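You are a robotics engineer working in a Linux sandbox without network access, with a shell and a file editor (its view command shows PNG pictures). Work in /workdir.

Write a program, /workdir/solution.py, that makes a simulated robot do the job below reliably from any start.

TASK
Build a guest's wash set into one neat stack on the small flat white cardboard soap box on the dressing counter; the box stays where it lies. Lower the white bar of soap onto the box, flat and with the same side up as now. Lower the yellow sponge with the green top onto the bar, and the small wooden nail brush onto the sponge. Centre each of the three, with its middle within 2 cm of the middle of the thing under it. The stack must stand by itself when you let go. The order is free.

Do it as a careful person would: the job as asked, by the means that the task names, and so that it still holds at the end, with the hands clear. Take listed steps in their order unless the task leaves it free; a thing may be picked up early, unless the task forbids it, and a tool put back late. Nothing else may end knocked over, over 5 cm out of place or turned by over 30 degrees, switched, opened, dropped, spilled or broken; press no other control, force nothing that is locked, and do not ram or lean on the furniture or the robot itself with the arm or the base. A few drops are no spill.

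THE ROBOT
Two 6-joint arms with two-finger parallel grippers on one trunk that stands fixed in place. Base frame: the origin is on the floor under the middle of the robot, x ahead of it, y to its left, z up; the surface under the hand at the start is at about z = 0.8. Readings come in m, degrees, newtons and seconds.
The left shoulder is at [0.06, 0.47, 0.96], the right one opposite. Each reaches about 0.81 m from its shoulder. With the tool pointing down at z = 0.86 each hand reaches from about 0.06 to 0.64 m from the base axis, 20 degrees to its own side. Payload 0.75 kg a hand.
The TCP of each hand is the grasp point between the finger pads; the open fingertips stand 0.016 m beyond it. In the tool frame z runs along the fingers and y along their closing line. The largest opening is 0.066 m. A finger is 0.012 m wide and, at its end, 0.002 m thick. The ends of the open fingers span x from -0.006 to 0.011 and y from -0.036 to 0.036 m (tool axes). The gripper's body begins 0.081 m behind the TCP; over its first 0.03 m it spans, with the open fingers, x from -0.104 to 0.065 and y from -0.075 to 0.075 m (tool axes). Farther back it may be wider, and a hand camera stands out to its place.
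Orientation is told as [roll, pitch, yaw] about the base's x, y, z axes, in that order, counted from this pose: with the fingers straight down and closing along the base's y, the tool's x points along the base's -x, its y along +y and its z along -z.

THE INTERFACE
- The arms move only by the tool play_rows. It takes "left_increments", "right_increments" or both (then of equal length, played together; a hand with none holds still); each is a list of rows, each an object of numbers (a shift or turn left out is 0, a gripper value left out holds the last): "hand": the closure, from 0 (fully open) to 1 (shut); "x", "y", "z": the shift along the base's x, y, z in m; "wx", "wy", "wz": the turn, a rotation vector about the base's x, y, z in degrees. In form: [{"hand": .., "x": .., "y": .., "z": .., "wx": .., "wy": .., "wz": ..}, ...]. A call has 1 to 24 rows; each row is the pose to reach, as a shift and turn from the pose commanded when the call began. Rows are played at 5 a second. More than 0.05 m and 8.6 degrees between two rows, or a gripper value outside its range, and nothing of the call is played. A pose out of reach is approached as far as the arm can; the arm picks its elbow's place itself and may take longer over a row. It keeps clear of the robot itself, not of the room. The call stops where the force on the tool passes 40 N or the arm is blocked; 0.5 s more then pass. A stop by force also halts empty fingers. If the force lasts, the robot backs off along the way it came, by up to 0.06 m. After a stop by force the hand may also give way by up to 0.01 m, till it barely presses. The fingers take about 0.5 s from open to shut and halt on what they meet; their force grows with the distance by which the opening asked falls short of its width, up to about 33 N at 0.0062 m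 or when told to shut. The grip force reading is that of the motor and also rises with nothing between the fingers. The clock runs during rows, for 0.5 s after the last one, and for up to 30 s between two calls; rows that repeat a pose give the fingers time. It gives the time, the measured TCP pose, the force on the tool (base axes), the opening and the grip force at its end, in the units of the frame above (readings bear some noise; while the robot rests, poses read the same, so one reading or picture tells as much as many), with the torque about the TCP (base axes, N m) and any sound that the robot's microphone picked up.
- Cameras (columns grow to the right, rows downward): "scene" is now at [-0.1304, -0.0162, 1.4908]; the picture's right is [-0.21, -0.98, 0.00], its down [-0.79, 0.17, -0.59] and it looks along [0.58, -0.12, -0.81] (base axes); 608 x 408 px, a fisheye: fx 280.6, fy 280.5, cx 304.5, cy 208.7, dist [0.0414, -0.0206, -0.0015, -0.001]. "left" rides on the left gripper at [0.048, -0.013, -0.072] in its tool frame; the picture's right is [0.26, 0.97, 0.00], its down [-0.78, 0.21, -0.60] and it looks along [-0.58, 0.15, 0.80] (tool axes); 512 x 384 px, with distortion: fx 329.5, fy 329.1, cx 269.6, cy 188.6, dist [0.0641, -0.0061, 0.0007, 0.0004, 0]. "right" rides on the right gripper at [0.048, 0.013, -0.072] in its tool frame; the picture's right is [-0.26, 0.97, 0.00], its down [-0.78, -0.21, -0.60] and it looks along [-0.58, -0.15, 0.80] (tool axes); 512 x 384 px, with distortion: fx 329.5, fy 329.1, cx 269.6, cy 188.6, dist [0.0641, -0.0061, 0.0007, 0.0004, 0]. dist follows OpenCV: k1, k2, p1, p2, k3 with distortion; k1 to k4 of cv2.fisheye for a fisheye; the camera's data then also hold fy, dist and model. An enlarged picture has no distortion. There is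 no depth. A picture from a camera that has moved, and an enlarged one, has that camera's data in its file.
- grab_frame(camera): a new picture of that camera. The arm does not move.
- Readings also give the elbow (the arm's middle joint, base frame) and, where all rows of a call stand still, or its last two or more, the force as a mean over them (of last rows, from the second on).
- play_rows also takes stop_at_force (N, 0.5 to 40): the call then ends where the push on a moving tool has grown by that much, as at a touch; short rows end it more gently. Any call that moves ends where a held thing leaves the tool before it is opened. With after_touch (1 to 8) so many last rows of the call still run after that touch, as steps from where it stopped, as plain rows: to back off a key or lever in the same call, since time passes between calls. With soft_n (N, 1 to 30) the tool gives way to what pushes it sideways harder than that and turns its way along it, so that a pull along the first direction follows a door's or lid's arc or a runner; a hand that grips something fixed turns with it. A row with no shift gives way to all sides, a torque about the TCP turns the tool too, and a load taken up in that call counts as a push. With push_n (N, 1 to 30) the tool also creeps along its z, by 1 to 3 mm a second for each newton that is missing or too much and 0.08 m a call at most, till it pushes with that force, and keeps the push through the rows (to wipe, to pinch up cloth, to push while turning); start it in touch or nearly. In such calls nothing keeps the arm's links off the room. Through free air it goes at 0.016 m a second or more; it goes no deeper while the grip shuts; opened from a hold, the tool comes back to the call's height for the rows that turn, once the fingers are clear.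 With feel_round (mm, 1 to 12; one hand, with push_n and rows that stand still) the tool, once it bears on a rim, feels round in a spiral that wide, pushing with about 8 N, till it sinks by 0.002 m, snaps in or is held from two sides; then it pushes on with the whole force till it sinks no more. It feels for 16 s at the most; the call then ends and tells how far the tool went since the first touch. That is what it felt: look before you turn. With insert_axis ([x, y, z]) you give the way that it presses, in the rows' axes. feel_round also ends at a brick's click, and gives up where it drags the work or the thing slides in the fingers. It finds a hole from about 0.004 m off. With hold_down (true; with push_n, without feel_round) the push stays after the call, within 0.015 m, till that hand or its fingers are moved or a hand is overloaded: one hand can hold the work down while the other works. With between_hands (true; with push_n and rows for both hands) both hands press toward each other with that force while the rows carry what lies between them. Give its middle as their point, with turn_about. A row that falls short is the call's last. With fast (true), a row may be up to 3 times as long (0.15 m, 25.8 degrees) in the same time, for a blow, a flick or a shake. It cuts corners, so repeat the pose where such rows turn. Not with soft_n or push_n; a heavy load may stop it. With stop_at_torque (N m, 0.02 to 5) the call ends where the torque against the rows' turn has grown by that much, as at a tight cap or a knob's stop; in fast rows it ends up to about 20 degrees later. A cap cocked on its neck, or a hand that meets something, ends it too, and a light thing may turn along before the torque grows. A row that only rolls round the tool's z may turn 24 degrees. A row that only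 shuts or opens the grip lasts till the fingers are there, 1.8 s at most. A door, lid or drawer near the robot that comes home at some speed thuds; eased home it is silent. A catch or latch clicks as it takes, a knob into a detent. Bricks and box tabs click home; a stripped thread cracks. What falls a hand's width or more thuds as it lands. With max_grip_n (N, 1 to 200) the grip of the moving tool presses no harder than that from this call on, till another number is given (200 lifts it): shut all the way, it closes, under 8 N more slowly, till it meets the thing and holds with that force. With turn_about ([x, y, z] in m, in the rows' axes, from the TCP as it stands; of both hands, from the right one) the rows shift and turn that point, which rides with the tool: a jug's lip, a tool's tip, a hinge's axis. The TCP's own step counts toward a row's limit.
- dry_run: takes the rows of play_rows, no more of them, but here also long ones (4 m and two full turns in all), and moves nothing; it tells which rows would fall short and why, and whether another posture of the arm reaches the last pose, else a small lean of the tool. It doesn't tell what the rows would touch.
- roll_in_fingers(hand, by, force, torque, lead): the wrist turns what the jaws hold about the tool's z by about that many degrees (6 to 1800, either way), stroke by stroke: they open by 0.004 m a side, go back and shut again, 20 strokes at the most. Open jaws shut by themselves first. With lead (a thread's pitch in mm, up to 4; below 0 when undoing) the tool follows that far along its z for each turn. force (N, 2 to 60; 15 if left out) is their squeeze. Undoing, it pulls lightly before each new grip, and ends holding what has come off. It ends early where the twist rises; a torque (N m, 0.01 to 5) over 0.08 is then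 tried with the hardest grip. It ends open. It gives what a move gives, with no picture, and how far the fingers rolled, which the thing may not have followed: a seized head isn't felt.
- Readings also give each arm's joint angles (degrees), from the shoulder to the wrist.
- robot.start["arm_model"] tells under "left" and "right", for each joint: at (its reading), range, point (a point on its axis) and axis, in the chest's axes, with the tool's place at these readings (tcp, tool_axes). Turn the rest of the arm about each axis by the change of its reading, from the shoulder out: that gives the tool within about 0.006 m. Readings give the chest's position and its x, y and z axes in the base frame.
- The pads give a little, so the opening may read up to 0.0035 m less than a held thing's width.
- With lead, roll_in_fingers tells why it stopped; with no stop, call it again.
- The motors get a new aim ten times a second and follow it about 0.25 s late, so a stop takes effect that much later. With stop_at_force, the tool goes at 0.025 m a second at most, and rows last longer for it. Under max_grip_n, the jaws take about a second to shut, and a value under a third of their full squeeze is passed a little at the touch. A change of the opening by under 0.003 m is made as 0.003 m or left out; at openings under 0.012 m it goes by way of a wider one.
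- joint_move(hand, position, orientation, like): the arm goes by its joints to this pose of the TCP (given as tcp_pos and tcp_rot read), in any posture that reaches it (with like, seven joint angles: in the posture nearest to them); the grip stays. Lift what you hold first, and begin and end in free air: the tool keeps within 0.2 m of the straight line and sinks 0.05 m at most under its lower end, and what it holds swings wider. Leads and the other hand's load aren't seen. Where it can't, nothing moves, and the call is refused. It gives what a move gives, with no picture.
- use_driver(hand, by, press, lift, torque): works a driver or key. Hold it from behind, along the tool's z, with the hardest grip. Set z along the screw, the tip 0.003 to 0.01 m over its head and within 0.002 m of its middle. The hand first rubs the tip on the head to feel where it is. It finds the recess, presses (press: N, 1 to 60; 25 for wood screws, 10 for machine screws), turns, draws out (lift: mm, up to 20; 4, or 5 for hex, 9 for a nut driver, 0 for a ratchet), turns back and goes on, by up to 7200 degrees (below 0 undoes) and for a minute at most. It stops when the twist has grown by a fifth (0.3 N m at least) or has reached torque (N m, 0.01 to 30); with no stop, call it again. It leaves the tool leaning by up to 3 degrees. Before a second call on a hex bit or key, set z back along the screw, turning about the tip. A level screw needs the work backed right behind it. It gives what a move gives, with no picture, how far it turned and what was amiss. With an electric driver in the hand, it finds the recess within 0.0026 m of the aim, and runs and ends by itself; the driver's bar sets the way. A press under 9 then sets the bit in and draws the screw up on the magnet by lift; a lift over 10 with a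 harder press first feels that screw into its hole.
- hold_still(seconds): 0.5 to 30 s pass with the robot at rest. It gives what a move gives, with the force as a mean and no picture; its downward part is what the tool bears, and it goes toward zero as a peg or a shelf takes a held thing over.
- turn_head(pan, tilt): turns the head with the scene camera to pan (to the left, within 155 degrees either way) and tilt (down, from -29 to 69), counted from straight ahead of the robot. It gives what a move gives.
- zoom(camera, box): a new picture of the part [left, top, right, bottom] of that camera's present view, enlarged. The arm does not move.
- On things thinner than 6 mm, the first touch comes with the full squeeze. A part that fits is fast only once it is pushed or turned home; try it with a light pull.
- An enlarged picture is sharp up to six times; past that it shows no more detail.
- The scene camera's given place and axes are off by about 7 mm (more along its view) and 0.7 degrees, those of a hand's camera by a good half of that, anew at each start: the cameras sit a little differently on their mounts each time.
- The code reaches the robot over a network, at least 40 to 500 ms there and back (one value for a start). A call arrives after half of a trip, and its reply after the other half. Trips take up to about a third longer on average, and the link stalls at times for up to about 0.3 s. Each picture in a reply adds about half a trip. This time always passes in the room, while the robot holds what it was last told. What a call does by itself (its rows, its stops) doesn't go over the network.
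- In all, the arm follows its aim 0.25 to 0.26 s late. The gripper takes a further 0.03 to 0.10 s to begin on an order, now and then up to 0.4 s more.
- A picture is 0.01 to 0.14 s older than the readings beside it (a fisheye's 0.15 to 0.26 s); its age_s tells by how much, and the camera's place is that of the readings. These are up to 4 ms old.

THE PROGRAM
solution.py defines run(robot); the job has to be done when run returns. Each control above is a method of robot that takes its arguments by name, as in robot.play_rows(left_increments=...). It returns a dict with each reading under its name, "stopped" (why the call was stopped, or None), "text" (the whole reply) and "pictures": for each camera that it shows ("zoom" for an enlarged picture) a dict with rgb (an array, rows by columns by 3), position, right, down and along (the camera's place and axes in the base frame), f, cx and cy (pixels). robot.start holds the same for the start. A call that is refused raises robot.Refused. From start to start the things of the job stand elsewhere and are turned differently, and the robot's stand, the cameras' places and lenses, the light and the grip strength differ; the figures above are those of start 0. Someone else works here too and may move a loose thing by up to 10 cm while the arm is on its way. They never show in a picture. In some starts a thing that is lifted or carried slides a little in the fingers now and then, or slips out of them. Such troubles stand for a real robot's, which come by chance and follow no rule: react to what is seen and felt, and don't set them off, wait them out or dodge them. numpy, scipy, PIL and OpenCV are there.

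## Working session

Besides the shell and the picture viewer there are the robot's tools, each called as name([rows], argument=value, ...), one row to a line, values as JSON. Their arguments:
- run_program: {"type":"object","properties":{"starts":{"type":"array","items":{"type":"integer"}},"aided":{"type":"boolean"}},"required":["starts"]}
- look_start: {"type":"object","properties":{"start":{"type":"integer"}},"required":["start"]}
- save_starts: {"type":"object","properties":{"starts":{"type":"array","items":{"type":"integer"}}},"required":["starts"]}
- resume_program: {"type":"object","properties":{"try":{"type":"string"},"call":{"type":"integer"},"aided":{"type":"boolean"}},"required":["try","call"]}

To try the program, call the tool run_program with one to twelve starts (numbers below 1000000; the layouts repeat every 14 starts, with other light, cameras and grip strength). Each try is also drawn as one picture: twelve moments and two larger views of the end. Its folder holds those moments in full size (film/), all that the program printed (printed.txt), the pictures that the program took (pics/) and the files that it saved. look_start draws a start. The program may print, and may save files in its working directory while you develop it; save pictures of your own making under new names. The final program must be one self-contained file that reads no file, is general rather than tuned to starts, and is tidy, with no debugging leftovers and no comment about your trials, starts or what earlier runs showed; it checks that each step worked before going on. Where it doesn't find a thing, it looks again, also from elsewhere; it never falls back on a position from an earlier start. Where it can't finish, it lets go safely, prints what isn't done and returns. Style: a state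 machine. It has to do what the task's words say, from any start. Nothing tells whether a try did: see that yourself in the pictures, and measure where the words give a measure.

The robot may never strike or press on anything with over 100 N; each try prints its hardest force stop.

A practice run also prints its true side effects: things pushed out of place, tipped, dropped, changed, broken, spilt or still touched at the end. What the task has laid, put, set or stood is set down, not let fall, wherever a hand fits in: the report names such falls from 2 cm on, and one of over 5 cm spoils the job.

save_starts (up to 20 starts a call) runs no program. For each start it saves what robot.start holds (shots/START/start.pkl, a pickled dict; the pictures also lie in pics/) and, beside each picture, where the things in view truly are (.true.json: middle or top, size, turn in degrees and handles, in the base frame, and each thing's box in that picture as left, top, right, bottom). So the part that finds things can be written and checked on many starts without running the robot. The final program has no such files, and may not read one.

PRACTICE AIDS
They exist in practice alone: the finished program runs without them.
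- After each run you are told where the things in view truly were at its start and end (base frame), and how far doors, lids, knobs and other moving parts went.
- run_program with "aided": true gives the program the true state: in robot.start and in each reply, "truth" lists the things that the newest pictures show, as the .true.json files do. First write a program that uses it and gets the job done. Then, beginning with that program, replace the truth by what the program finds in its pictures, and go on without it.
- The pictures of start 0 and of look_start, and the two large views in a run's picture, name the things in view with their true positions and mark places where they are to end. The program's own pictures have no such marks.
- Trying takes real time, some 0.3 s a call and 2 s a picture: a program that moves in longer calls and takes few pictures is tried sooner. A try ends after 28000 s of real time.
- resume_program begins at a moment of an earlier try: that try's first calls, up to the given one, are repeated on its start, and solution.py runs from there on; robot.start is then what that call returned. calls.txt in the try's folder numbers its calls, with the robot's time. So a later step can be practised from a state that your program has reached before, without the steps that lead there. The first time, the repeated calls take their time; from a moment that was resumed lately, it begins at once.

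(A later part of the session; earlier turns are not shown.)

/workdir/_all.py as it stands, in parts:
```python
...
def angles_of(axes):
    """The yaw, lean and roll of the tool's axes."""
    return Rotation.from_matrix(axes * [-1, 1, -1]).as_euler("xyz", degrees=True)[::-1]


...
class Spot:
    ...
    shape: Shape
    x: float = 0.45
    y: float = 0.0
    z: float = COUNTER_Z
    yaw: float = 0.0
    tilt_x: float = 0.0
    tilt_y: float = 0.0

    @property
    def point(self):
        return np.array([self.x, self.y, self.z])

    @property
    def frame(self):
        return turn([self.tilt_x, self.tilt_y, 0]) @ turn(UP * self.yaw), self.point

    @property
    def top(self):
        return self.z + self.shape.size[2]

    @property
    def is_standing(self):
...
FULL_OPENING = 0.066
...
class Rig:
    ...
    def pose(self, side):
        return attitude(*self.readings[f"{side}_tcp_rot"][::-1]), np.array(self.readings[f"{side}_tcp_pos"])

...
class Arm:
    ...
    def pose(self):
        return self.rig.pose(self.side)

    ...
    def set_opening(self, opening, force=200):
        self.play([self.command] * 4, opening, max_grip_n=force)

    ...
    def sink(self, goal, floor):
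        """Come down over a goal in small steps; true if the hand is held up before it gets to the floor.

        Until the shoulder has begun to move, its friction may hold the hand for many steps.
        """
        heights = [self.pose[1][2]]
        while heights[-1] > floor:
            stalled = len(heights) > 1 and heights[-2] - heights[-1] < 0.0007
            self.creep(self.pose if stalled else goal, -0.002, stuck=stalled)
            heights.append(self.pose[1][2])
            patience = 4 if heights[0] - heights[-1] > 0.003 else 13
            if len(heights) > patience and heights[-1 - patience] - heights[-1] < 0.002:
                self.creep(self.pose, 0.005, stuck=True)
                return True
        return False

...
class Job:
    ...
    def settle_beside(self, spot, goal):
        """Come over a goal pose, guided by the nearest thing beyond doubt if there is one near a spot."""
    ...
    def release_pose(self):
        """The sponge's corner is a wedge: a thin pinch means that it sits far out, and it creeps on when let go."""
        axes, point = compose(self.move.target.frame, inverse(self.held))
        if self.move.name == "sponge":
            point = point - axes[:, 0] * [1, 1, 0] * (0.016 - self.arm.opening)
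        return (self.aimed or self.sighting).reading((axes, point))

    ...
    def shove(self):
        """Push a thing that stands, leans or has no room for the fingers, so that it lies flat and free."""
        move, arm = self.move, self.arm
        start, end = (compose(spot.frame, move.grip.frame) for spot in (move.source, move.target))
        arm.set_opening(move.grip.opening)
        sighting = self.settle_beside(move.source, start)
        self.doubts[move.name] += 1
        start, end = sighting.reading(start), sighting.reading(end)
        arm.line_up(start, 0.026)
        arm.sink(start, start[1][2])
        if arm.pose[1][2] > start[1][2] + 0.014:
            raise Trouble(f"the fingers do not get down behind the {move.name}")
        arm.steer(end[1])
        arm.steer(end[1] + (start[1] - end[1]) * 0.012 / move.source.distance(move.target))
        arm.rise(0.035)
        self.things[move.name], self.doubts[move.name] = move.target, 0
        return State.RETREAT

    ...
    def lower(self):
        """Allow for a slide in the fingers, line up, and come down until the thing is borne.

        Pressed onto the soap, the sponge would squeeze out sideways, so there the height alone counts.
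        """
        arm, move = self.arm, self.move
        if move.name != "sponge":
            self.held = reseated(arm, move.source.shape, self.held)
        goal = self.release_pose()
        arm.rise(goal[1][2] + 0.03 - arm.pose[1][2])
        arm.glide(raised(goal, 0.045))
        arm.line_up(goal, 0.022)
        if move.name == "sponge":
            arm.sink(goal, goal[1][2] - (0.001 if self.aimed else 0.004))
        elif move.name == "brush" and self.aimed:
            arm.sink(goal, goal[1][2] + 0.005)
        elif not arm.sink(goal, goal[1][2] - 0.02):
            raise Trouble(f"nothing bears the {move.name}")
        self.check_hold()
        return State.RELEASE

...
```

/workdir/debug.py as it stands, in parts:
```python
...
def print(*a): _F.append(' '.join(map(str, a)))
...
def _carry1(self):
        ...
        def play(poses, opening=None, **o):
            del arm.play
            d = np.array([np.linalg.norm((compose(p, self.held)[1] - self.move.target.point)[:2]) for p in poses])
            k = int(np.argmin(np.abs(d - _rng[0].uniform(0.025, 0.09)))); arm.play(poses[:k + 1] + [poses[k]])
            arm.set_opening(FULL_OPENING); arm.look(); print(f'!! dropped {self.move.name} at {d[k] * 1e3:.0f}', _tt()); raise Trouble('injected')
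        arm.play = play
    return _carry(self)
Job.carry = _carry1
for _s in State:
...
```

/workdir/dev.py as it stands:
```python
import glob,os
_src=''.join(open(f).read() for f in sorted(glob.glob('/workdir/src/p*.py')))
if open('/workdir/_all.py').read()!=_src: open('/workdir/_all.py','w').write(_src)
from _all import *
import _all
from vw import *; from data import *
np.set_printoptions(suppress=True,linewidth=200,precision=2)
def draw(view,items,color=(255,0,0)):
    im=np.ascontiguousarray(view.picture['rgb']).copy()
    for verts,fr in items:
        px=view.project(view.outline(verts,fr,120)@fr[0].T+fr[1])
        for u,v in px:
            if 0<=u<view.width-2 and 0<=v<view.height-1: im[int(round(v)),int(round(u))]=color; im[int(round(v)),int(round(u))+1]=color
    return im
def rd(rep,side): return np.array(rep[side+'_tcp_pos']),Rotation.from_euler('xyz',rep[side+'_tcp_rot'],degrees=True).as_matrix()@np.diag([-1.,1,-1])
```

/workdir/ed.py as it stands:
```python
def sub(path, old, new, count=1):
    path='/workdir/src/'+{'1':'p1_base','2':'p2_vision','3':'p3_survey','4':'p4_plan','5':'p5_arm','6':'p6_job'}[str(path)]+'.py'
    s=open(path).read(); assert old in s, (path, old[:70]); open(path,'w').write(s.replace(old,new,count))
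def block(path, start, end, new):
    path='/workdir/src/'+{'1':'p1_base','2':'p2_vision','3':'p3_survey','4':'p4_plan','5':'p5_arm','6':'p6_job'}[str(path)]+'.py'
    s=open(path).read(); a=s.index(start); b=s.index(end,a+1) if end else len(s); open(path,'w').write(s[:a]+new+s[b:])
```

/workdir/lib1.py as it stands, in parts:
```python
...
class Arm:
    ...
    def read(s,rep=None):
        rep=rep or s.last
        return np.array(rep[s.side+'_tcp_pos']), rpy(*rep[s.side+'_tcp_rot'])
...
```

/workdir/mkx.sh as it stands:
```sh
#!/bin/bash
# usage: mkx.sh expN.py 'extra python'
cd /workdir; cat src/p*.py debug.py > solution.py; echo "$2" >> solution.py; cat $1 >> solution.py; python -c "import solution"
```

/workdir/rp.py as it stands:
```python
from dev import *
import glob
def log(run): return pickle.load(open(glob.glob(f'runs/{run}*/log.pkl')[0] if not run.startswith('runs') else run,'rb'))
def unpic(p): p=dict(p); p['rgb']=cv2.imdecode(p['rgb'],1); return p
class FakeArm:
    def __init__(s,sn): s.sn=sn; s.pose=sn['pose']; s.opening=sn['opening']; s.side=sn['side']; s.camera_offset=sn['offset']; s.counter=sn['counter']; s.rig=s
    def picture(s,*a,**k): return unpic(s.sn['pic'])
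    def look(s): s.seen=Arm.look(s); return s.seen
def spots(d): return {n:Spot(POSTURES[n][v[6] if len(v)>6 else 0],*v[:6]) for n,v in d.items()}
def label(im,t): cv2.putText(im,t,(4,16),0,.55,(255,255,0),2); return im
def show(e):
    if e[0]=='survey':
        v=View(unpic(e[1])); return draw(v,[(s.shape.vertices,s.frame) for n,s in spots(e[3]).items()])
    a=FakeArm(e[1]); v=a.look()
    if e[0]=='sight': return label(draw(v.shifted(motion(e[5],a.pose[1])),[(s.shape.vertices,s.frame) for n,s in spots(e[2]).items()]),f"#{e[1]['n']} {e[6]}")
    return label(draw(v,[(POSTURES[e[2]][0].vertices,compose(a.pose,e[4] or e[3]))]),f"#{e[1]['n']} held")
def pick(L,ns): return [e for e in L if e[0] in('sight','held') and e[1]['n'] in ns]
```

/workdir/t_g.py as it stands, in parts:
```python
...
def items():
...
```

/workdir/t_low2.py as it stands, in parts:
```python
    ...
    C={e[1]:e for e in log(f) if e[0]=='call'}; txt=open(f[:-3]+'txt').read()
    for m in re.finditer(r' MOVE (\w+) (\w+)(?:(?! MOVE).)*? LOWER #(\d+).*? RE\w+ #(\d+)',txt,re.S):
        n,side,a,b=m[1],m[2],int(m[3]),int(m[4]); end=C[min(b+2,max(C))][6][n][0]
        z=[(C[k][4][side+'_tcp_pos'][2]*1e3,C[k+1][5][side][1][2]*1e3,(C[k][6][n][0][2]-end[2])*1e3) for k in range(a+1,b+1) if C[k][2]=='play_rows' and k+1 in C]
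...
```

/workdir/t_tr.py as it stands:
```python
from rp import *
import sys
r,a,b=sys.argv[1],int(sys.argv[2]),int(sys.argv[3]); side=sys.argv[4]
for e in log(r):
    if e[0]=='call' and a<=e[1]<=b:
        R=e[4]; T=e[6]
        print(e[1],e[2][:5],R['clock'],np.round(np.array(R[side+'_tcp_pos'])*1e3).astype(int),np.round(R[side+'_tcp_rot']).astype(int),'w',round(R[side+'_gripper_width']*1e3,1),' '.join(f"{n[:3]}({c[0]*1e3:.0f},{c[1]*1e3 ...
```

```bash
cd /workdir && python3 t_tr.py 032_start67 617 634 left soap sponge; python3 - <<'EOF'
from rp import *
for e in log('032_start67'):
    if e[0]=='call' and 617<=e[1]<=634:
        c=e[5]['left']; print(e[1],np.round(c[1]*1e3),np.round(angles_of(c[0])),e[4]['left_joint angles'],e[4]['left_ft_force'])
EOF
python3 t_tr.py 032_start39 324 342 left soap sponge;
```

```text
617 play_ 759.5 [351  -6 848] [  1   9 147] w 11.2 soa(467,122,849,y-8,t0) spo(376,-44,833,y105,t+5) 
618 grab_ 759.5 [351  -6 848] [  1   9 147] w 11.2 soa(467,122,849,y-8,t0) spo(376,-44,833,y105,t+5) 
619 play_ 763.6 [419 108 936] [  -7    9 -146] w 11.2 soa(467,122,849,y-8,t0) spo(457,118,922,y177,t+3) 
620 grab_ 763.6 [419 108 936] [  -7    9 -146] w 11.2 soa(467,122,849,y-8,t0) spo(457,118,922,y177,t+3) 
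621 grab_ 763.6 [419 108 936] [  -7    9 -146] w 11.2 soa(467,122,849,y-8,t0) spo(457,118,922,y177,t+3) 
622 play_ 765.1 [420 108 925] [  -7    9 -145] w 11.2 soa(467,122,849,y-8,t0) spo(459,118,911,y178,t+3) 
623 play_ 766.1 [421 108 925] [  -6    9 -145] w 11.2 soa(467,122,849,y-8,t0) spo(459,118,911,y176,t+3) 
624 play_ 767.1 [421 108 925] [  -6    9 -145] w 11.2 soa(467,122,849,y-8,t0) spo(459,118,911,y176,t+3) 
625 play_ 768.1 [420 109 922] [  -6    9 -145] w 11.2 soa(467,122,849,y-8,t0) spo(459,119,908,y176,t+3) 
626 play_ 769.1 [421 108 922] [  -6    9 -145] w 11.2 soa(467,122,849,y-8,t0) spo(459,118,908,y176,t+3) 
627 play_ 770.1 [421 108 922] [  -6    9 -145] w 11.2 soa(467,122,849,y-8,t0) spo(459,118,908,y176,t+3) 
628 play_ 771.1 [421 108 922] [  -6    9 -145] w 11.2 soa(467,122,849,y-8,t0) spo(460,118,909,y176,t+2) 
629 play_ 772.1 [422 107 922] [  -6    9 -145] w 11.2 soa(467,122,849,y-8,t0) spo(460,117,908,y176,t+3) 
630 play_ 773.1 [422 107 922] [  -6    9 -145] w 11.2 soa(467,122,849,y-8,t0) spo(460,117,908,y176,t+3) 
631 play_ 778.3 [422 108 922] [  -6    9 -145] w 66.0 soa(467,122,849,y-8,t0) spo(458,124,880,y179,t+1) 
632 play_ 779.5 [422 108 923] [  -6    9 -145] w 66.0 soa(467,122,849,y-8,t0) spo(458,124,880,y179,t+1) 
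633 play_ 780.7 [423 108 926] [  -6   10 -145] w 66.0 soa(467,122,849,y-8,t0) spo(458,124,880,y179,t+1) 
634 play_ 781.9 [422 109 935] [  -5   10 -144] w 66.0 soa(467,122,849,y-8,t0) spo(458,124,880,y179,t+1) 
617 [355. -12. 869.] [147.  11.   3.] [59.5, 41.9, 0.0, 67.2, -3.0, 62.5, -152.2] [9.5, -13.3, -5.3]
618 [355. -11. 876.] [147.  11.   3.] [59.5, 41.9, 0.0, 67.2, -3.0, 62.5, -152.2] [9.5, -13.3, -5.3]
619 [355. -11. 876.] [147.  11.   3.] [49.1, 38.0, 0.0, 57.4, -9.9, 90.9, -95.5] [2.5, -3.9, -6.5]
620 [421. 108. 962.] [-144.   10.   -4.] [49.1, 38.0, 0.0, 57.4, -9.9, 90.9, -95.5] [2.5, -3.9, -6.5]
621 [421. 108. 962.] [-144.   10.   -4.] [49.1, 38.0, 0.0, 57.4, -9.9, 90.9, -95.5] [2.5, -3.9, -6.5]
622 [421. 108. 962.] [-144.   10.   -4.] [48.9, 37.9, 0.0, 59.6, -9.9, 88.2, -95.0] [9.1, -10.5, -1.0]
623 [421. 108. 945.] [-144.   10.   -4.] [48.9, 37.9, 0.0, 59.6, -9.9, 88.1, -94.6] [8.2, -9.5, 1.4]
624 [423. 108. 942.] [-144.   10.   -4.] [48.9, 37.9, 0.0, 59.6, -9.9, 88.0, -94.4] [5.5, -5.4, 1.4]
625 [423. 107. 940.] [-144.   10.   -4.] [48.9, 37.9, 0.0, 60.2, -9.9, 87.5, -94.3] [10.2, -12.1, 2.7]
626 [423. 107. 938.] [-144.   10.   -4.] [48.9, 37.9, 0.0, 60.2, -9.9, 87.4, -94.3] [1.7, -1.7, 0.3]
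627 [425. 107. 936.] [-144.   10.   -4.] [48.9, 37.9, 0.0, 60.2, -9.9, 87.3, -94.3] [-3.8, 4.2, 0.0]
628 [424. 107. 934.] [-144.   10.   -4.] [48.9, 37.9, 0.0, 60.2, -9.9, 87.1, -94.3] [-8.2, 9.4, -2.7]
629 [424. 107. 932.] [-144.   10.   -5.] [48.9, 37.9, 0.0, 60.2, -9.9, 87.0, -94.3] [1.6, -3.0, 2.8]
630 [424. 107. 930.] [-144.   10.   -5.] [48.9, 37.9, 0.0, 60.2, -9.9, 87.0, -94.3] [-0.9, -0.1, -0.9]
631 [425. 107. 935.] [-144.   10.   -4.] [48.8, 37.9, 0.0, 60.2, -10.0, 87.1, -94.4] [-8.4, 8.8, -3.4]
632 [425. 107. 935.] [-144.   10.   -4.] [48.8, 37.9, 0.0, 60.1, -10.0, 87.2, -94.4] [-5.7, 5.6, -6.3]
633 [425. 106. 943.] [-144.   10.   -3.] [48.8, 37.5, 0.0, 60.1, -10.1, 87.1, -94.4] [17.0, -20.4, 0.9]
634 [425. 106. 951.] [-144.   10.   -3.] [48.8, 36.3, 0.0, 60.5, -10.1, 87.1, -94.4] [15.3, -17.1, -0.6]
324 play_ 457.2 [352  -7 841] [  1   9 149] w 6.1 soa(466,120,849,y-9,t0) spo(382,-49,829,y-81,t+4) 
325 grab_ 457.2 [352  -7 841] [  1   9 149] w 6.1 soa(466,120,849,y-9,t0) spo(383,-49,829,y-81,t+4) 
326 play_ 461.5 [412 103 931] [  -5    9 -144] w 6.5 soa(466,120,849,y-9,t0) spo(458,114,921,y-14,t+3) 
327 grab_ 461.5 [412 103 931] [  -5    9 -144] w 6.5 soa(466,120,849,y-9,t0) spo(458,114,921,y-14,t+3) 
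328 grab_ 461.5 [412 103 931] [  -5    9 -144] w 6.5 soa(466,120,849,y-9,t0) spo(458,114,921,y-14,t+3) 
329 play_ 463.7 [413 104 921] [  -4    9 -144] w 6.5 soa(466,120,849,y-9,t0) spo(458,116,910,y-14,t+4) 
330 play_ 464.9 [414 103 921] [  -4    9 -144] w 6.5 soa(466,120,849,y-9,t0) spo(459,115,910,y-14,t+4) 
331 play_ 466.0 [414 104 921] [  -4    9 -144] w 6.5 soa(466,120,849,y-9,t0) spo(459,115,910,y-13,t+3) 
332 play_ 467.2 [414 104 919] [  -4    9 -144] w 6.5 soa(466,120,849,y-9,t0) spo(459,116,908,y-13,t+3) 
333 play_ 468.4 [414 104 918] [  -4    9 -143] w 6.5 soa(466,120,849,y-9,t0) spo(459,116,907,y-12,t+4) 
334 play_ 469.6 [413 104 918] [  -4    9 -143] w 6.5 soa(466,120,849,y-9,t0) spo(458,116,907,y-13,t+4) 
335 play_ 470.7 [413 104 918] [  -4    9 -143] w 6.5 soa(466,120,849,y-9,t0) spo(458,116,907,y-13,t+4) 
336 play_ 471.9 [413 104 918] [  -4    9 -143] w 6.5 soa(466,120,849,y-9,t0) spo(458,116,907,y-13,t+3) 
337 play_ 473.1 [414 104 917] [  -4    9 -143] w 6.5 soa(466,120,849,y-9,t0) spo(459,116,906,y-13,t+4) 
338 play_ 474.2 [414 104 918] [  -4    9 -143] w 6.5 soa(466,120,849,y-9,t0) spo(458,117,907,y-13,t+4) 
339 play_ 478.6 [414 104 916] [  -4    9 -144] w 66.0 soa(466,120,849,y-9,t0) spo(454,115,880,y179,t+0) 
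340 play_ 479.9 [414 105 917] [  -4    9 -144] w 66.0 soa(466,120,849,y-9,t0) spo(454,115,880,y179,t+0) 
341 play_ 481.3 [415 104 917] [  -4    9 -144] w 66.0 soa(466,120,849,y-9,t0) spo(454,115,880,y179,t+0) 
342 play_ 482.7 [414 105 921] [  -4    9 -143] w 66.0 soa(466,120,849,y-9,t0) spo(454,115,880,y179,t+0) 
```

```bash
cd /workdir && cat > t_fall.py <<'EOF'
from rp import *
import sys,glob,re
tot=Counter(); falls={}
for r in sys.argv[1:]:
  for f in sorted(glob.glob(f'runs/{r}*/log.pkl')):
    try: L={e[1]:e for e in log(f) if e[0]=='call'}
    except Exception: continue
    for n in sorted(L):
        e=L[n]
        if e[2]!='play_rows' or n-1 not in L: continue
        side='left' if 'left_increments' in e[3] else 'right'
        rowsk=e[3][side+'_increments']
        if set(rowsk[0])!={'hand'}: continue
        A=L[n-1]
        if A[4][side+'_gripper_width']<0.003 or len(A[6])<4: continue
        p=np.array(A[4][side+'_tcp_pos'])
        name=min(('soap','sponge','brush'),key=lambda k:np.linalg.norm((A[6][k][0]-p)*[1,1,2])-(0.04 if k=='sponge' and A[4][side+'_gripper_width']<0.027 else 0))
        dz=(A[6][name][0][2]-e[6][name][0][2])*1e3
        falls.setdefault(name,[]).append(dz)
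        if dz>7 and '030' not in f:
            sh=[L[k][4][side+'_joint angles'][1] for k in range(n-10,n)]
            print(f[5:-8],n,name,'fall %.0f'%dz,'z %.0f'%(e[6][name][0][2]*1e3),'tilt',A[6][name][2],sh)
for k,v in falls.items(): print(k,len(v),np.percentile(v,[10,50,90,97,100]))
EOF
python3 t_fall.py 020 021 024 025 028 029 031 032
```

```text
020_start37 161 soap fall 18 z 849 tilt 15 [38.2, 38.0, 37.9, 37.9, 37.9, 37.9, 37.9, 37.9, 37.9, 38.0]
021_start25 123 sponge fall 65 z 833 tilt +19 [29.3, 27.5, 10.6, 10.3, 10.3, 10.3, 10.3, 10.3, 10.3, 10.3]
021_start26 109 soap fall 29 z 815 tilt 105 [37.5, 37.6, 38.0, 38.4, 38.5, 38.5, 38.5, 38.6, 38.6, 38.6]
021_start26 217 brush fall 33 z 817 tilt 111 [58.4, 58.9, 58.9, 59.2, 59.3, 59.3, 59.4, 59.4, 59.4, 59.4]
024_start40 291 brush fall 17 z 912 tilt 4 [48.2, 46.7, 56.0, 55.3, 55.2, 55.2, 55.2, 55.2, 55.2, 55.2]
024_start41 286 brush fall 89 z 817 tilt 2 [29.6, 29.7, 29.8, 29.8, 29.9, 30.2, 30.2, 30.3, 30.3, 30.6]
024_start41 805 brush fall 10 z 913 tilt 172 [45.6, 32.2, 28.6, 28.5, 28.5, 28.5, 28.5, 28.5, 28.5, 28.5]
024_start41 1063 brush fall 19 z 912 tilt 176 [47.5, 46.6, 32.4, 32.3, 32.3, 32.2, 32.2, 32.2, 32.2, 32.2]
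024_start46 283 brush fall 22 z 912 tilt 1 [46.8, 46.1, 25.8, 25.8, 25.8, 25.7, 25.7, 25.7, 25.7, 25.7]
029_start74 496 sponge fall 8 z 816 tilt +13 [30.7, 30.8, 31.1, 31.2, 31.4, 31.6, 31.8, 32.0, 32.1, 32.3]
029_start74 712 soap fall 25 z 849 tilt 17 [58.8, 58.8, 58.8, 58.7, 58.8, 58.8, 58.7, 58.8, 58.8, 58.7]
031_start64 313 brush fall 8 z 912 tilt 3 [41.4, 41.5, 42.6, 42.9, 43.1, 43.2, 43.4, 43.6, 43.8, 44.1]
032_start39 339 sponge fall 27 z 880 tilt +4 [35.8, 35.8, 35.8, 35.8, 35.8, 35.8, 35.8, 35.9, 35.9, 35.9]
032_start67 631 sponge fall 28 z 880 tilt +3 [38.0, 37.9, 37.9, 37.9, 37.9, 37.9, 37.9, 37.9, 37.9, 37.9]
soap 65 [ 0.    0.    2.6  18.56 29.  ]
sponge 158 [ 0.  1.  4.  5. 65.]
brush 53 [-2.    1.    9.6  26.84 89.  ]
```

```bash
cd /workdir && cat > t_stk.py <<'EOF'
from rp import *
import sys,glob,re
out=[]
for r in sys.argv[1:]:
  for f in sorted(glob.glob(f'runs/{r}*/log.pkl')):
    try: L={e[1]:e for e in log(f) if e[0]=='call'}
    except Exception: continue
    T=open(f.replace('.pkl','.txt')).read()
    for m in re.finditer(r' LOWER #(\d+).*?\n (\w+) #(\d+)',T,re.S):
        if m[2]!='RELEASE': continue
        a,b=int(m[1]),int(m[3])
        side='left' if 'left_increments' in L[b][3] else 'right'
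        ns=[n for n in range(a+1,b+1) if L[n][2]=='play_rows']
        cz=np.array([L[n+1][5][side][1][2] for n in ns])*1e3; z=np.array([L[n][4][side+'_tcp_pos'][2] for n in ns])*1e3
        sh=np.array([L[n][4][side+'_joint angles'][1] for n in ns])
        st=np.diff(cz); k=[i for i in range(len(st)) if abs(st[i]+2)<0.9]
        if not k: continue
        # first of the last run of 2 mm steps
        i=k[-1]
        while i-1 in k: i-=1
        mv=[j for j in range(i,len(sh)) if sh[j]-sh[i]>0.25]
        j=mv[0] if mv else None
        # longest free stall after shoulder moved
        out.append((j-i if j else -1,cz[i]-z[i],cz[j]-z[j] if j else cz[k[-1]+1]-z[k[-1]+1],f[5:-8],b,k[-1]+1-i))
out.sort(key=lambda o:o[0])
print(Counter(o[0] for o in out))
for o in out:
    if o[0]<0 or o[0]>9: print(o[0],'start lag %.0f'%o[1],'end lag %.0f'%o[2],*o[3:])
print(np.percentile([o[2] for o in out if o[0]>0],[0,5,25,50,75,100]))
EOF
python3 t_stk.py 020 021 024 025 028 029 031 032
```

```text
Counter({1: 113, 2: 98, 3: 26, 4: 11, -1: 9, 7: 2, 8: 2, 9: 2, 11: 2, 10: 1})
-1 start lag 16 end lag 6 020_start37 160 6
-1 start lag 17 end lag 8 024_start40 290 4
-1 start lag 16 end lag 9 024_start41 804 5
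-1 start lag 18 end lag 11 024_start41 1062 4
-1 start lag 2 end lag -4 024_start46 77 3
-1 start lag 19 end lag 11 024_start46 282 4
-1 start lag 11 end lag -4 029_start74 711 9
-1 start lag 11 end lag 3 032_start39 338 6
-1 start lag 17 end lag 8 032_start67 630 6
10 start lag 21 end lag 7 028_start74 461 19
11 start lag 21 end lag 6 025_start51 150 24
11 start lag 21 end lag 3 032_start67 347 19
[-12.35  -9.57   2.05   4.25   5.84  13.75]
```

```bash
cd /workdir && tail -22 runs/032_start74/log.txt; cat t_v.py; python3 t_v.py 032_start74:486; grep -n -B12 -A8 "not where" runs/032_start41/log.txt
```

```text
   #460 sponge [0.64] t [ 9.2 12.  -2.3] w [ 5.1 -2.   0. ] z 912
   #462 sponge [0.63] t [ 9.7 12.1 -2.7] w [ 5.1 -2.  -0.1] z 902
   #464 sponge [0.61] t [ 9.  12.9 -3.1] w [ 5.1 -2.  -0.2] z 898
 GRASP #464 t 630.5
   hand grasp #472 [-9.3  1.3  9.6] yaw -2 tilt +9 w 0.0102
 CARRY #472 t 641.6
CARRY: the sponge is not in the fingers
 RECOVER #473 t 645.1
 RETREAT #480 t 657.8
 SURVEY #481 t 660.9
   seen box(520,131,800,y-30,p0) soap(519,133,834,y-23,p0) sponge(407,334,800,y-29,p2) brush(426,-96,800,y1,p0) | true soap(507,119,849,y-20,t0) box(507,116,817,y149,t0) sponge(403,317,833,y150,t+16) brush(416,-106,817,y0,t0)
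   stack soap(-1,3,32,y11,t0)
 PLAN #483 t 662.1
 MOVE sponge-SHOVE-p2 left 90 20 c1 (407,334,800,y-29) (456,421,800,y-29)
 SHOVE #483 t 662.1
   #486 sponge [0.3, 0.38] t [0. 0. 0.] w [ 5.1 -2.   0. ] z 939
SHOVE: the sponge is not where it was
 RECOVER #486 t 678.6
 RETREAT #491 t 685.6
 SURVEY #492 t 689.0
   seen box(520,131,800,y-30,p0) soap(519,134,834,y-23,p0) sponge(407,334,800,y-29,p2) brush(426,-96,800,y1,p0) | true soap(507,119,849,y-20,t0) box(507,116,817,y149,t0) sponge(403,317,833,y150,t+16) brush(416,-106,817,y0,t0)
   stack soap(-1,3,32,y11,t0)
from rp import *
import sys
ims=[]
for a in sys.argv[1:]:
    r,ns=a.split(':'); L=log(r)
    for n in map(int,ns.split(',')):
        e=min([e for e in L if e[0] in('sight','pic')],key=lambda e:abs(e[1]['n']-n))
        ar=FakeArm(e[1]); v=ar.look()
        if e[0]=='sight': im=draw(v.shifted(motion(e[5],ar.pose[1])),[(s.shape.vertices,s.frame) for k,s in spots(e[2]).items()])
        else: im=draw(v,[(POSTURES[e[2]][0].vertices,compose(ar.pose,e[3]))]) if e[3] is not None else v.picture['rgb'].copy()
        ims.append(label(im,f"{r[-2:]} #{e[1]['n']} {e[0]}"))
sheet(ims,3,'v/a.png',gamma=0.8,scale=0.8)
32-   seen box(484,145,800,y-84,p0) soap(348,76,800,y-91,p0) sponge(315,253,800,y0,p0) brush(389,-22,800,y0,p0) | true soap(346,67,815,y89,t0) box(478,134,817,y95,t0) sponge(314,242,816,y180,t+0) brush(386,-30,817,y0,t0)
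33-   stack 
34- PLAN #73 t 102.0
35- MOVE soap left 0 20 c2 (348,76,800,y-91) (484,145,834,y-84)
36- AIM #73 t 102.0
37-   #76 box [0.99, 0.99, 0.8] t [8.2 6.1 0.6] w [ 1.2 -0.6  2. ] z 928
38-   #78 box [0.98] t [7.3 6.5 0.6] w [ 1.1 -0.8  2.1] z 924
39-   #80 box [0.97] t [ 5.6  7.4 -0.4] w [ 0.8 -1.   2.1] z 890
40-   #82 box [0.95] t [ 5.6  7.4 -0.3] w [ 0.8 -1.   1.9] z 882
41-   #84 box [0.93] t [ 5.5  7.1 -0.5] w [ 0.8 -1.   1.9] z 877
42- APPROACH #90 t 124.7
43-   #93 soap [0.48] t [0. 0. 0.] w [ 0.8 -1.   0. ] z 892
44:APPROACH: the soap is not where it was
45- RECOVER #93 t 128.8
46- RETREAT #97 t 134.4
47- SURVEY #98 t 138.8
48-   seen box(484,145,800,y-84,p0) soap(362,147,800,y-90,p0) sponge(315,253,800,y0,p0) brush(389,-22,800,y-0,p0) | true soap(360,137,815,y91,t0) box(478,134,817,y95,t0) sponge(314,242,816,y180,t+0) brush(386,-30,817,y0,t0)
49-   stack 
50- PLAN #100 t 140.0
51- MOVE soap left 0 28 c3 (362,147,800,y-90) (484,145,834,y96)
52- AIM #100 t 140.0
```

View /workdir/v/a.png

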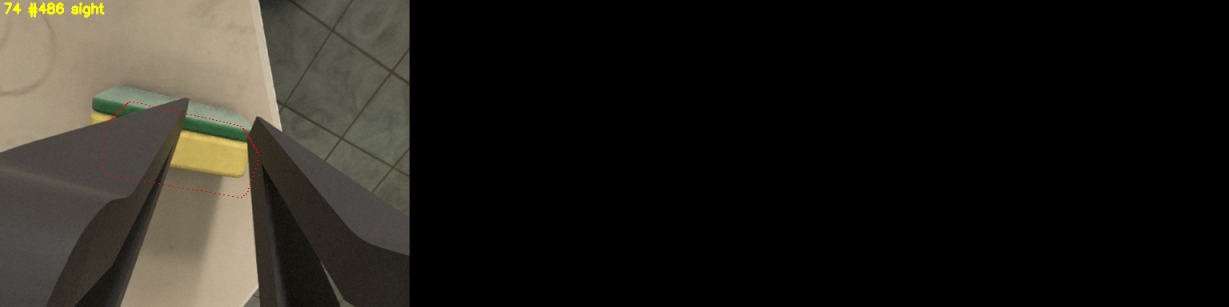

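```bash
cd /workdir && python3 - <<'EOF'
from ed import *
sub(5,'''    @property
    def usual_error(self):''','''    @property
    def shoulder_angle(self):
        return self.rig.readings[f"{self.side}_joint angles"][1]

    @property
    def usual_error(self):''')
sub(5,'''        heights = [self.pose[1][2]]
        while heights''','''        heights, first_angle = [self.pose[1][2]], self.shoulder_angle
        while heights''')
sub(5,'''            patience = 4 if heights[0] - heights[-1] > 0.003 else 13
''','''            patience = 4 if abs(self.shoulder_angle - first_angle) > 0.45 else 16
''')
sub(6,"(0.016 - self.arm.opening)","(0.014 - self.arm.opening)")
sub(6,"arm.sink(goal, goal[1][2] - (0.001 if self.aimed else 0.004))","arm.sink(goal, goal[1][2] + (0.002 if self.aimed else -0.004))")
sub(6,'''        arm.set_opening(move.grip.opening)
        sighting = self.settle_beside(move.source, start)
''','''        arm.set_opening(FULL_OPENING)
        sighting = self.settle_beside(move.source, start)
        arm.set_opening(move.grip.opening)
''')
EOF
python3 - <<'EOF'
from rp import *
import glob,re
# how far does the shoulder move in the sinks, and the longest pause of a shoulder that is under way, in free air
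for f in sorted(glob.glob('runs/03[12]*/log.pkl'))[:4]:
    L={e[1]:e for e in log(f) if e[0]=='call'}
    T=open(f.replace('.pkl','.txt')).read()
    for m in re.finditer(r' LOWER #(\d+).*?\n (\w+) #(\d+)',T,re.S):
        a,b=int(m[1]),int(m[3]); side='left'
        if 'left_increments' not in L[b][3]: side='right'
        sh=np.array([L[n][4][side+'_joint angles'][1] for n in range(a+1,b+1)])
        print(f[5:-8],b,np.round(np.diff(sh)*10).astype(int).tolist())
EOF
```

```text
031_start33 62 [18, 20, 0, 0, 0, 4, 0, 1, 2, 5, 2, 3, 0, 4, 0, 5, 1, 0, 2, 0, 0, 0]
031_start33 141 [3, 23, 1, 2, 2, 0, 2, 2, 4, 3, 3, 1, 1, 1, 0, 1, 0, 0]
031_start33 199 [22, 6, 5, 3, 1, 2, 4, 3, 4, 2, 2, 3, 3, 2, 4, 1, 3]
031_start33 265 [26, 4, 4, 2, 4, 0, 1, 2, 0, 5, 1]
031_start33 333 [1, 19, 1, 2, 3, 3, 0, 1, 3, 1, 4]
031_start39 55 [3, 39, 3, 5, 3, 2, 3, 5, 2, 5, 0, 2, 1, 0, 0]
031_start39 129 [14, 20, 3, 3, 2, 3, 1, 2, 1, 2, 2, 3, 0, 1, 1, 0, 0]
031_start39 196 [25, 3, 2, 1, 5, 1, 3, 0, 5, 0, 4]
031_start39 267 [4, 22, 5, 0, 1, 3, 1, 4, 0, 1, 1, 0, 0]
031_start41 104 [4, 29, 2, 0, 1, 4, 1, 2, 2, 0, 2, 0, 1, 3, 2, 0, 1, 0, 0]
031_start41 178 [8, 20, 6, 1, 2, 0, 3, 1, 3, 3, 3, 1, 0, 1, 0, 1, 0]
031_start41 247 [28, 2, 0, 0, 2, 6, 0, 4, 2, 0, 3, 3]
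031_start41 324 [-1, 0, 0, 4, 1, 6, 1, 3, 1, 2, 1, 3, 2, 1]
031_start45 61 [15, 9, 4, 1, 1, 1, 3, 0, 1, 5, 1, 1, 0, 0, 0, 1, 3, 3, 0]
031_start45 143 [-1, 15, 6, 3, 2, 4, 2, 0, 2, 3, 2, 2, 2, 1, 1, 0, 2, 0, 2, 1, 1, 0, 0, 1]
031_start45 198 [32, 3, 3, 3, 2, 2, 3, 5, 2, 3, 2, 1, 4]
031_start45 267 [25, 2, 3, 0, 3, 2, 3, 3, 3, 3, 2, 0, 0]
031_start45 327 [12, 10, 4, 4, 1, 3, 0, 4, 0, 4, 2, 0, 1, 1, 0, 3, 1, 0, 0, 1, 0]
031_start45 404 [-1, 0, 4, 1, 4, 2, 6, 1, 1, 3, 2, 1, 4]
```

```bash
cd /workdir && ./mkx.sh exp13.py 'CYCLES=7; FORCES=[22]'
```

```text
(no output)
```

run_program(starts=[67,53,74,39], aided=true)

```text
start 67: the program ran to its end; ended at 772 s after 619 calls; force stops 0; side effects: none; picture: runs/033_start67/film.png
truly, at the start (base frame, m): bar of soap middle [0.399, -0.025, 0.815], turned 0.0 degrees; soap box middle [0.465, 0.119, 0.817], turned 172.0 degrees; sponge middle [0.353, 0.139, 0.816]; nail brush middle [0.475, 0.047, 0.817], turned 0.0 degrees; dryer switch middle [0.652, 0.221, 0.847], slid to -0.0 (shut 0.0, open 0.014); powder brush middle [0.65, 0.44, 0.873], turned -90.0 degrees; plum hair dryer middle [0.687, 0.277, 0.833], turned -90.0 degrees; top middle drawer middle [0.492, 0.33, 0.667], slid to 0.0 (shut 0.0, open 0.41); gold ring middle [0.62, 0.03, 0.807], turned -90.0 degrees; trinket dish middle [0.62, 0.03, 0.809], turned -90.0 degrees; silver bangle middle [0.585, -0.085, 0.806], turned -90.0 degrees; wide counter drawer middle [0.491, -0.14, 0.685], slid to 0.0 (shut 0.0, open 0.41)
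truly, at the end (base frame, m): bar of soap middle [0.466, 0.121, 0.849], turned -9.0 degrees; soap box middle [0.465, 0.119, 0.817], turned 172.0 degrees; sponge middle [0.38, -0.046, 0.816]; nail brush middle [0.373, 0.284, 0.818], turned 21.0 degrees; lid middle [0.625, -0.375, 0.848], turned -80.0 degrees; powder brush middle [0.65, 0.44, 0.873], turned -90.0 degrees; pink hair roller middle [0.62, -0.5, 0.834], turned -90.0 degrees; body butter jar middle [0.625, -0.375, 0.825], turned -80.0 degrees; pink hair roller middle [0.605, -0.565, 0.834], turned -90.0 degrees; toothbrush head middle [0.714, -0.345, 0.992], turned -90.0 degrees; top middle drawer middle [0.492, 0.33, 0.667], slid to 0.0 (shut 0.0, open 0.41); toothbrush button middle [0.7, -0.345, 0.904], slid to -0.0 (shut 0.0, open 0.002); dryer switch middle [0.652, 0.221, 0.847], slid to -0.0 (shut 0.0, open 0.014)
truly, parts that move: dryer switch slides from 0 (shut) to 14 (open) mm: -0 at the start, -0 to -0 on the way, -0 at the end; top middle drawer slides from 0 (shut) to 410 (open) mm: 0 at the start, 0 to 0 on the way, 0 at the end; wide counter drawer slides from 0 (shut) to 410 (open) mm: 0 at the start, 0 to 0 on the way, 0 at the end; toothbrush button slides from 0 (shut) to 2 (open) mm: -0 at the start, -0 to -0 on the way, -0 at the end; cleaner start key slides from 0 (shut) to 2 (open) mm: -0 at the start, -0 to -0 on the way, -0 at the end; jewelry cleaner lid turns from 0 (shut) to 104 (open) degrees: -0 at the start, -0 to -0 on the way, -0 at the end
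CARRY: a move was stopped: stopped in row 10 ( soap(1,2,32,y-1,t0)

start 53: the program ran to its end; ended at 1036 s after 657 calls; force stops 0; side effects: none; picture: runs/033_start53/film.png
truly, at the start (base frame, m): bar of soap middle [0.399, -0.025, 0.815], turned 0.0 degrees; soap box middle [0.465, 0.119, 0.817], turned 172.0 degrees; sponge middle [0.353, 0.139, 0.816]; nail brush middle [0.475, 0.047, 0.817], turned 0.0 degrees; silver bangle middle [0.585, -0.085, 0.806], turned -90.0 degrees; wide counter drawer middle [0.491, -0.14, 0.685], slid to 0.0 (shut 0.0, open 0.41); dryer switch middle [0.652, 0.221, 0.847], slid to -0.0 (shut 0.0, open 0.014); gold ring middle [0.62, 0.03, 0.807], turned -90.0 degrees; trinket dish middle [0.62, 0.03, 0.809], turned -90.0 degrees; comb middle [0.64, -0.215, 0.802], turned -52.0 degrees; powder brush middle [0.65, 0.44, 0.873], turned -90.0 degrees; lid middle [0.625, -0.375, 0.848], turned -80.0 degrees; top middle drawer middle [0.492, 0.33, 0.667], slid to 0.0 (shut 0.0, open 0.41); body butter jar middle [0.625, -0.375, 0.825], turned -80.0 degrees; plum hair dryer middle [0.687, 0.277, 0.833], turned -90.0 degrees; toothbrush head middle [0.714, -0.345, 0.992], turned -90.0 degrees
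truly, at the end (base frame, m): bar of soap middle [0.467, 0.123, 0.849], turned -12.0 degrees; soap box middle [0.466, 0.12, 0.817], turned 172.0 degrees; sponge middle [0.476, 0.236, 0.816]; nail brush middle [0.36, 0.287, 0.818], turned -106.0 degrees; lid middle [0.625, -0.375, 0.848], turned -80.0 degrees; powder brush middle [0.65, 0.44, 0.873], turned -90.0 degrees; pink hair roller middle [0.62, -0.5, 0.834], turned -90.0 degrees; body butter jar middle [0.625, -0.375, 0.825], turned -80.0 degrees; pink hair roller middle [0.605, -0.565, 0.834], turned -90.0 degrees; toothbrush head middle [0.714, -0.345, 0.992], turned -90.0 degrees; toothbrush button middle [0.7, -0.345, 0.904], slid to -0.0 (shut 0.0, open 0.002); top middle drawer middle [0.492, 0.33, 0.667], slid to 0.0 (shut 0.0, open 0.41); dryer switch middle [0.652, 0.221, 0.847], slid to -0.0 (shut 0.0, open 0.014)
truly, parts that move: wide counter drawer slides from 0 (shut) to 410 (open) mm: 0 at the start, 0 to 0 on the way, 0 at the end; dryer switch slides from 0 (shut) to 14 (open) mm: -0 at the start, -0 to -0 on the way, -0 at the end; top middle drawer slides from 0 (shut) to 410 (open) mm: 0 at the start, 0 to 0 on the way, 0 at the end; toothbrush button slides from 0 (shut) to 2 (open) mm: -0 at the start, -0 to -0 on the way, -0 at the end; cleaner start key slides from 0 (shut) to 2 (open) mm: -0 at the start, -0 to -0 on the way, -0 at the end; jewelry cleaner lid turns from 0 (shut) to 104 (open) degrees: -0 at the start, -0 to -0 on the way, -0 at the end; second middle drawer slides from 0 (shut) to 410 (open) mm: 0 at the start, 0 to 0 on the way, 0 at the end
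CARRY: a move was stopped: stopped in row 5 (l; GRASP: the fingers do not close on the sponge soap(0,3,32,y-4,t0)

start 74: the program ran to its end; ended at 755 s after 553 calls; force stops 0; side effects: none; picture: runs/033_start74/film.png
truly, at the start (base frame, m): bar of soap middle [0.518, 0.018, 0.815], turned 0.0 degrees; soap box middle [0.507, 0.116, 0.817], turned 149.0 degrees; sponge middle [0.467, 0.239, 0.816]; nail brush middle [0.416, -0.106, 0.817], turned 0.0 degrees; silver bangle middle [0.635, -0.135, 0.806], turned -90.0 degrees; gold ring middle [0.67, -0.02, 0.807], turned -90.0 degrees; trinket dish middle [0.67, -0.02, 0.809], turned -90.0 degrees; wide counter drawer middle [0.541, -0.19, 0.685], slid to 0.0 (shut 0.0, open 0.41); dryer switch middle [0.702, 0.171, 0.847], slid to -0.0 (shut 0.0, open 0.014); powder brush middle [0.7, 0.39, 0.873], turned -90.0 degrees; comb middle [0.69, -0.265, 0.802], turned -52.0 degrees; top middle drawer middle [0.542, 0.28, 0.667], slid to 0.0 (shut 0.0, open 0.41)
truly, at the end (base frame, m): bar of soap middle [0.509, 0.118, 0.849], turned -21.0 degrees; soap box middle [0.507, 0.116, 0.817], turned 149.0 degrees; sponge middle [0.561, 0.219, 0.816]; nail brush middle [0.416, -0.106, 0.817], turned 0.0 degrees; lid middle [0.675, -0.425, 0.848], turned -80.0 degrees; powder brush middle [0.7, 0.39, 0.873], turned -90.0 degrees; body butter jar middle [0.675, -0.425, 0.825], turned -80.0 degrees; pink hair roller middle [0.67, -0.55, 0.834], turned -90.0 degrees; pink hair roller middle [0.655, -0.615, 0.834], turned -90.0 degrees
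truly, parts that move: wide counter drawer slides from 0 (shut) to 410 (open) mm: 0 at the start, 0 to 0 on the way, 0 at the end; dryer switch slides from 0 (shut) to 14 (open) mm: -0 at the start, -0 to -0 on the way, -0 at the end; top middle drawer slides from 0 (shut) to 410 (open) mm: 0 at the start, 0 to 0 on the way, 0 at the end; cleaner start key slides from 0 (shut) to 2 (open) mm: -0 at the start, -0 to -0 on the way, -0 at the end; jewelry cleaner lid turns from 0 (shut) to 104 (open) degrees: -0 at the start, -0 to -0 on the way, -0 at the end; second middle drawer slides from 0 (shut) to 410 (open) mm: 0 at the start, 0 to 0 on the way, 0 at the end
 soap(1,3,32,y10,t0)

start 39: the program ran to its end; ended at 959 s after 670 calls; force stops 0; side effects: none; picture: runs/033_start39/film.png
truly, at the start (base frame, m): bar of soap middle [0.399, -0.025, 0.815], turned 0.0 degrees; soap box middle [0.465, 0.119, 0.817], turned 172.0 degrees; sponge middle [0.353, 0.139, 0.816]; nail brush middle [0.475, 0.047, 0.817], turned 0.0 degrees; dryer switch middle [0.652, 0.221, 0.847], slid to -0.0 (shut 0.0, open 0.014); silver bangle middle [0.585, -0.085, 0.806], turned -90.0 degrees; powder brush middle [0.65, 0.44, 0.873], turned -90.0 degrees; wide counter drawer middle [0.491, -0.14, 0.685], slid to 0.0 (shut 0.0, open 0.41); gold ring middle [0.62, 0.03, 0.807], turned -90.0 degrees; trinket dish middle [0.62, 0.03, 0.809], turned -90.0 degrees; top middle drawer middle [0.492, 0.33, 0.667], slid to 0.0 (shut 0.0, open 0.41)
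truly, at the end (base frame, m): bar of soap middle [0.466, 0.119, 0.849], turned -9.0 degrees; soap box middle [0.465, 0.119, 0.817], turned 172.0 degrees; sponge middle [0.464, 0.12, 0.88]; nail brush middle [0.359, 0.289, 0.817], turned 75.0 degrees; powder brush middle [0.65, 0.44, 0.873], turned -90.0 degrees; lid middle [0.625, -0.375, 0.848], turned -80.0 degrees; pink hair roller middle [0.62, -0.5, 0.834], turned -90.0 degrees; body butter jar middle [0.625, -0.375, 0.825], turned -80.0 degrees; pink hair roller middle [0.605, -0.565, 0.834], turned -90.0 degrees; top middle drawer middle [0.492, 0.33, 0.667], slid to 0.0 (shut 0.0, open 0.41); toothbrush head middle [0.714, -0.345, 0.992], turned -90.0 degrees; toothbrush button middle [0.7, -0.345, 0.904], slid to -0.0 (shut 0.0, open 0.002); dryer switch middle [0.652, 0.221, 0.847], slid to -0.0 (shut 0.0, open 0.014)
truly, parts that move: dryer switch slides from 0 (shut) to 14 (open) mm: -0 at the start, -0 to -0 on the way, -0 at the end; wide counter drawer slides from 0 (shut) to 410 (open) mm: 0 at the start, 0 to 0 on the way, 0 at the end; top middle drawer slides from 0 (shut) to 410 (open) mm: 0 at the start, 0 to 0 on the way, 0 at the end; toothbrush button slides from 0 (shut) to 2 (open) mm: -0 at the start, -0 to -0 on the way, -0 at the end; cleaner start key slides from 0 (shut) to 2 (open) mm: -0 at the start, -0 to -0 on the way, -0 at the end; jewelry cleaner lid turns from 0 (shut) to 104 (open) degrees: -0 at the start, -0 to -0 on the way, -0 at the end; second middle drawer slides from 0 (shut) to 410 (open) mm: 0 at the start, 0 to 0 on the way, 0 at the end
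APPROACH: the brush has moved soap(1,0,32,y-1,t0) sponge(-2,1,31,y-2,t+1)
```

```bash
cd /workdir; python3 t_dr.py 033 | grep -v " ct "; python3 t_fall.py 033
```

```text
033_start39 232 l F 22 w9.7 ST rel -39 z884 +7 +3 d(9,-1,-4) hand(-0,-1,-1) pitch 12 roll -5 o0(-7,2) o1(3,2) T0>0
033_start39 371 l F 22 w10.5 ST rel -39 z887 +1 +5 d(10,6,-8) hand(1,1,-2) pitch 9 roll -5 o0(-4,2) o1(7,8) T0>0
033_start39 514 l F 22 w6.3 ST rel -49 z883 +4 +0 d(4,-0,-3) hand(0,-1,-1) pitch 8 roll -6 o0(-7,1) o1(-3,1) T0>0
033_start39 659 l F 22 w6.6 ST rel -50 z883 +4 +1 d(5,2,-3) hand(1,0,-2) pitch 9 roll -6 o0(-6,0) o1(-1,2) T0>0
033_start53 259 l F 22 w11.5 ST rel -38 z880 +2 +5 d(3,-3,0) hand(-0,0,-2) pitch 11 roll -8 o0(-8,2) o1(-6,-1) T9>11
033_start53 399 l F 22 w6.6 ST rel -50 z887 +4 +2 d(4,-0,-7) hand(-0,-0,-1) pitch 10 roll -6 o0(-5,1) o1(-2,1) T11>11
033_start53 614 l F 22 w10.1 ST rel -39 z889 +6 +6 d(17,11,-12) hand(-0,1,-2) pitch 11 roll -6 o0(-4,4) o1(10,14) T11>0
033_start67 191 l F 22 w6.6 ST rel -49 z884 +4 +1 d(4,-0,-4) hand(0,1,-1) pitch 11 roll -6 o0(-6,4) o1(-2,4) T11>11
033_start67 336 l F 22 w11.0 ST rel -44 z884 +6 +6 d(10,3,-5) hand(-0,-0,-0) pitch 9 roll -7 o0(-6,4) o1(4,7) T0>0
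033_start67 542 l F 22 w6.4 ST rel -48 z885 +4 +0 d(3,-2,-5) hand(0,-2,-0) pitch 9 roll -3 o0(-6,3) o1(-3,1) T0>0
033_start74 155 l F 22 w10.4 ST rel -35 z884 +4 +5 d(9,5,-5) hand(1,1,-2) pitch 9 roll 3 o0(-2,2) o1(6,7) T0>0
033_start74 285 l F 22 w10.6 ST rel  37 z883 +4 +3 d(3,1,-3) hand(-1,-0,-3) pitch 15 roll 2 o0(-9,-1) o1(-5,0) T4>0
033_start74 413 l F 22 w10.2 ST rel  42 z882 +4 +0 d(5,1,-2) hand(-1,0,-2) pitch 15 roll 2 o0(-9,1) o1(-5,2) T11>11
033_start74 542 l F 22 w10.6 ST rel  35 z884 +8 +6 d(-0,2,-4) hand(-1,-0,-2) pitch 14 roll 2 o0(-10,-1) o1(-9,-1) T6>0
22.0 1 14 along [-0.15  2.64  4.18 10.19 16.81] side [-11.29  -5.75   0.17   2.35   3.09]
22.0 0 13 along [2.23 3.59 6.05 7.61 8.52] side [-2.91 -2.78 -0.75  0.99  3.51]
033_start39 371 sponge fall 8 z 879 tilt +1 [36.0, 36.1, 36.1, 36.6, 36.8, 36.9, 36.9, 37.3, 37.3, 37.5]
033_start53 399 sponge fall 7 z 880 tilt +4 [36.8, 36.9, 37.1, 37.5, 37.7, 37.7, 38.0, 38.3, 38.5, 38.8]
033_start53 614 sponge fall 12 z 877 tilt +6 [36.4, 36.8, 37.1, 37.4, 37.5, 37.5, 37.8, 38.1, 38.1, 38.6]
brush 2 [0.1  0.5  0.9  0.97 1.  ]
soap 4 [0. 0. 0. 0. 0.]
sponge 27 [ 0.    2.    5.8   8.88 12.  ]
```

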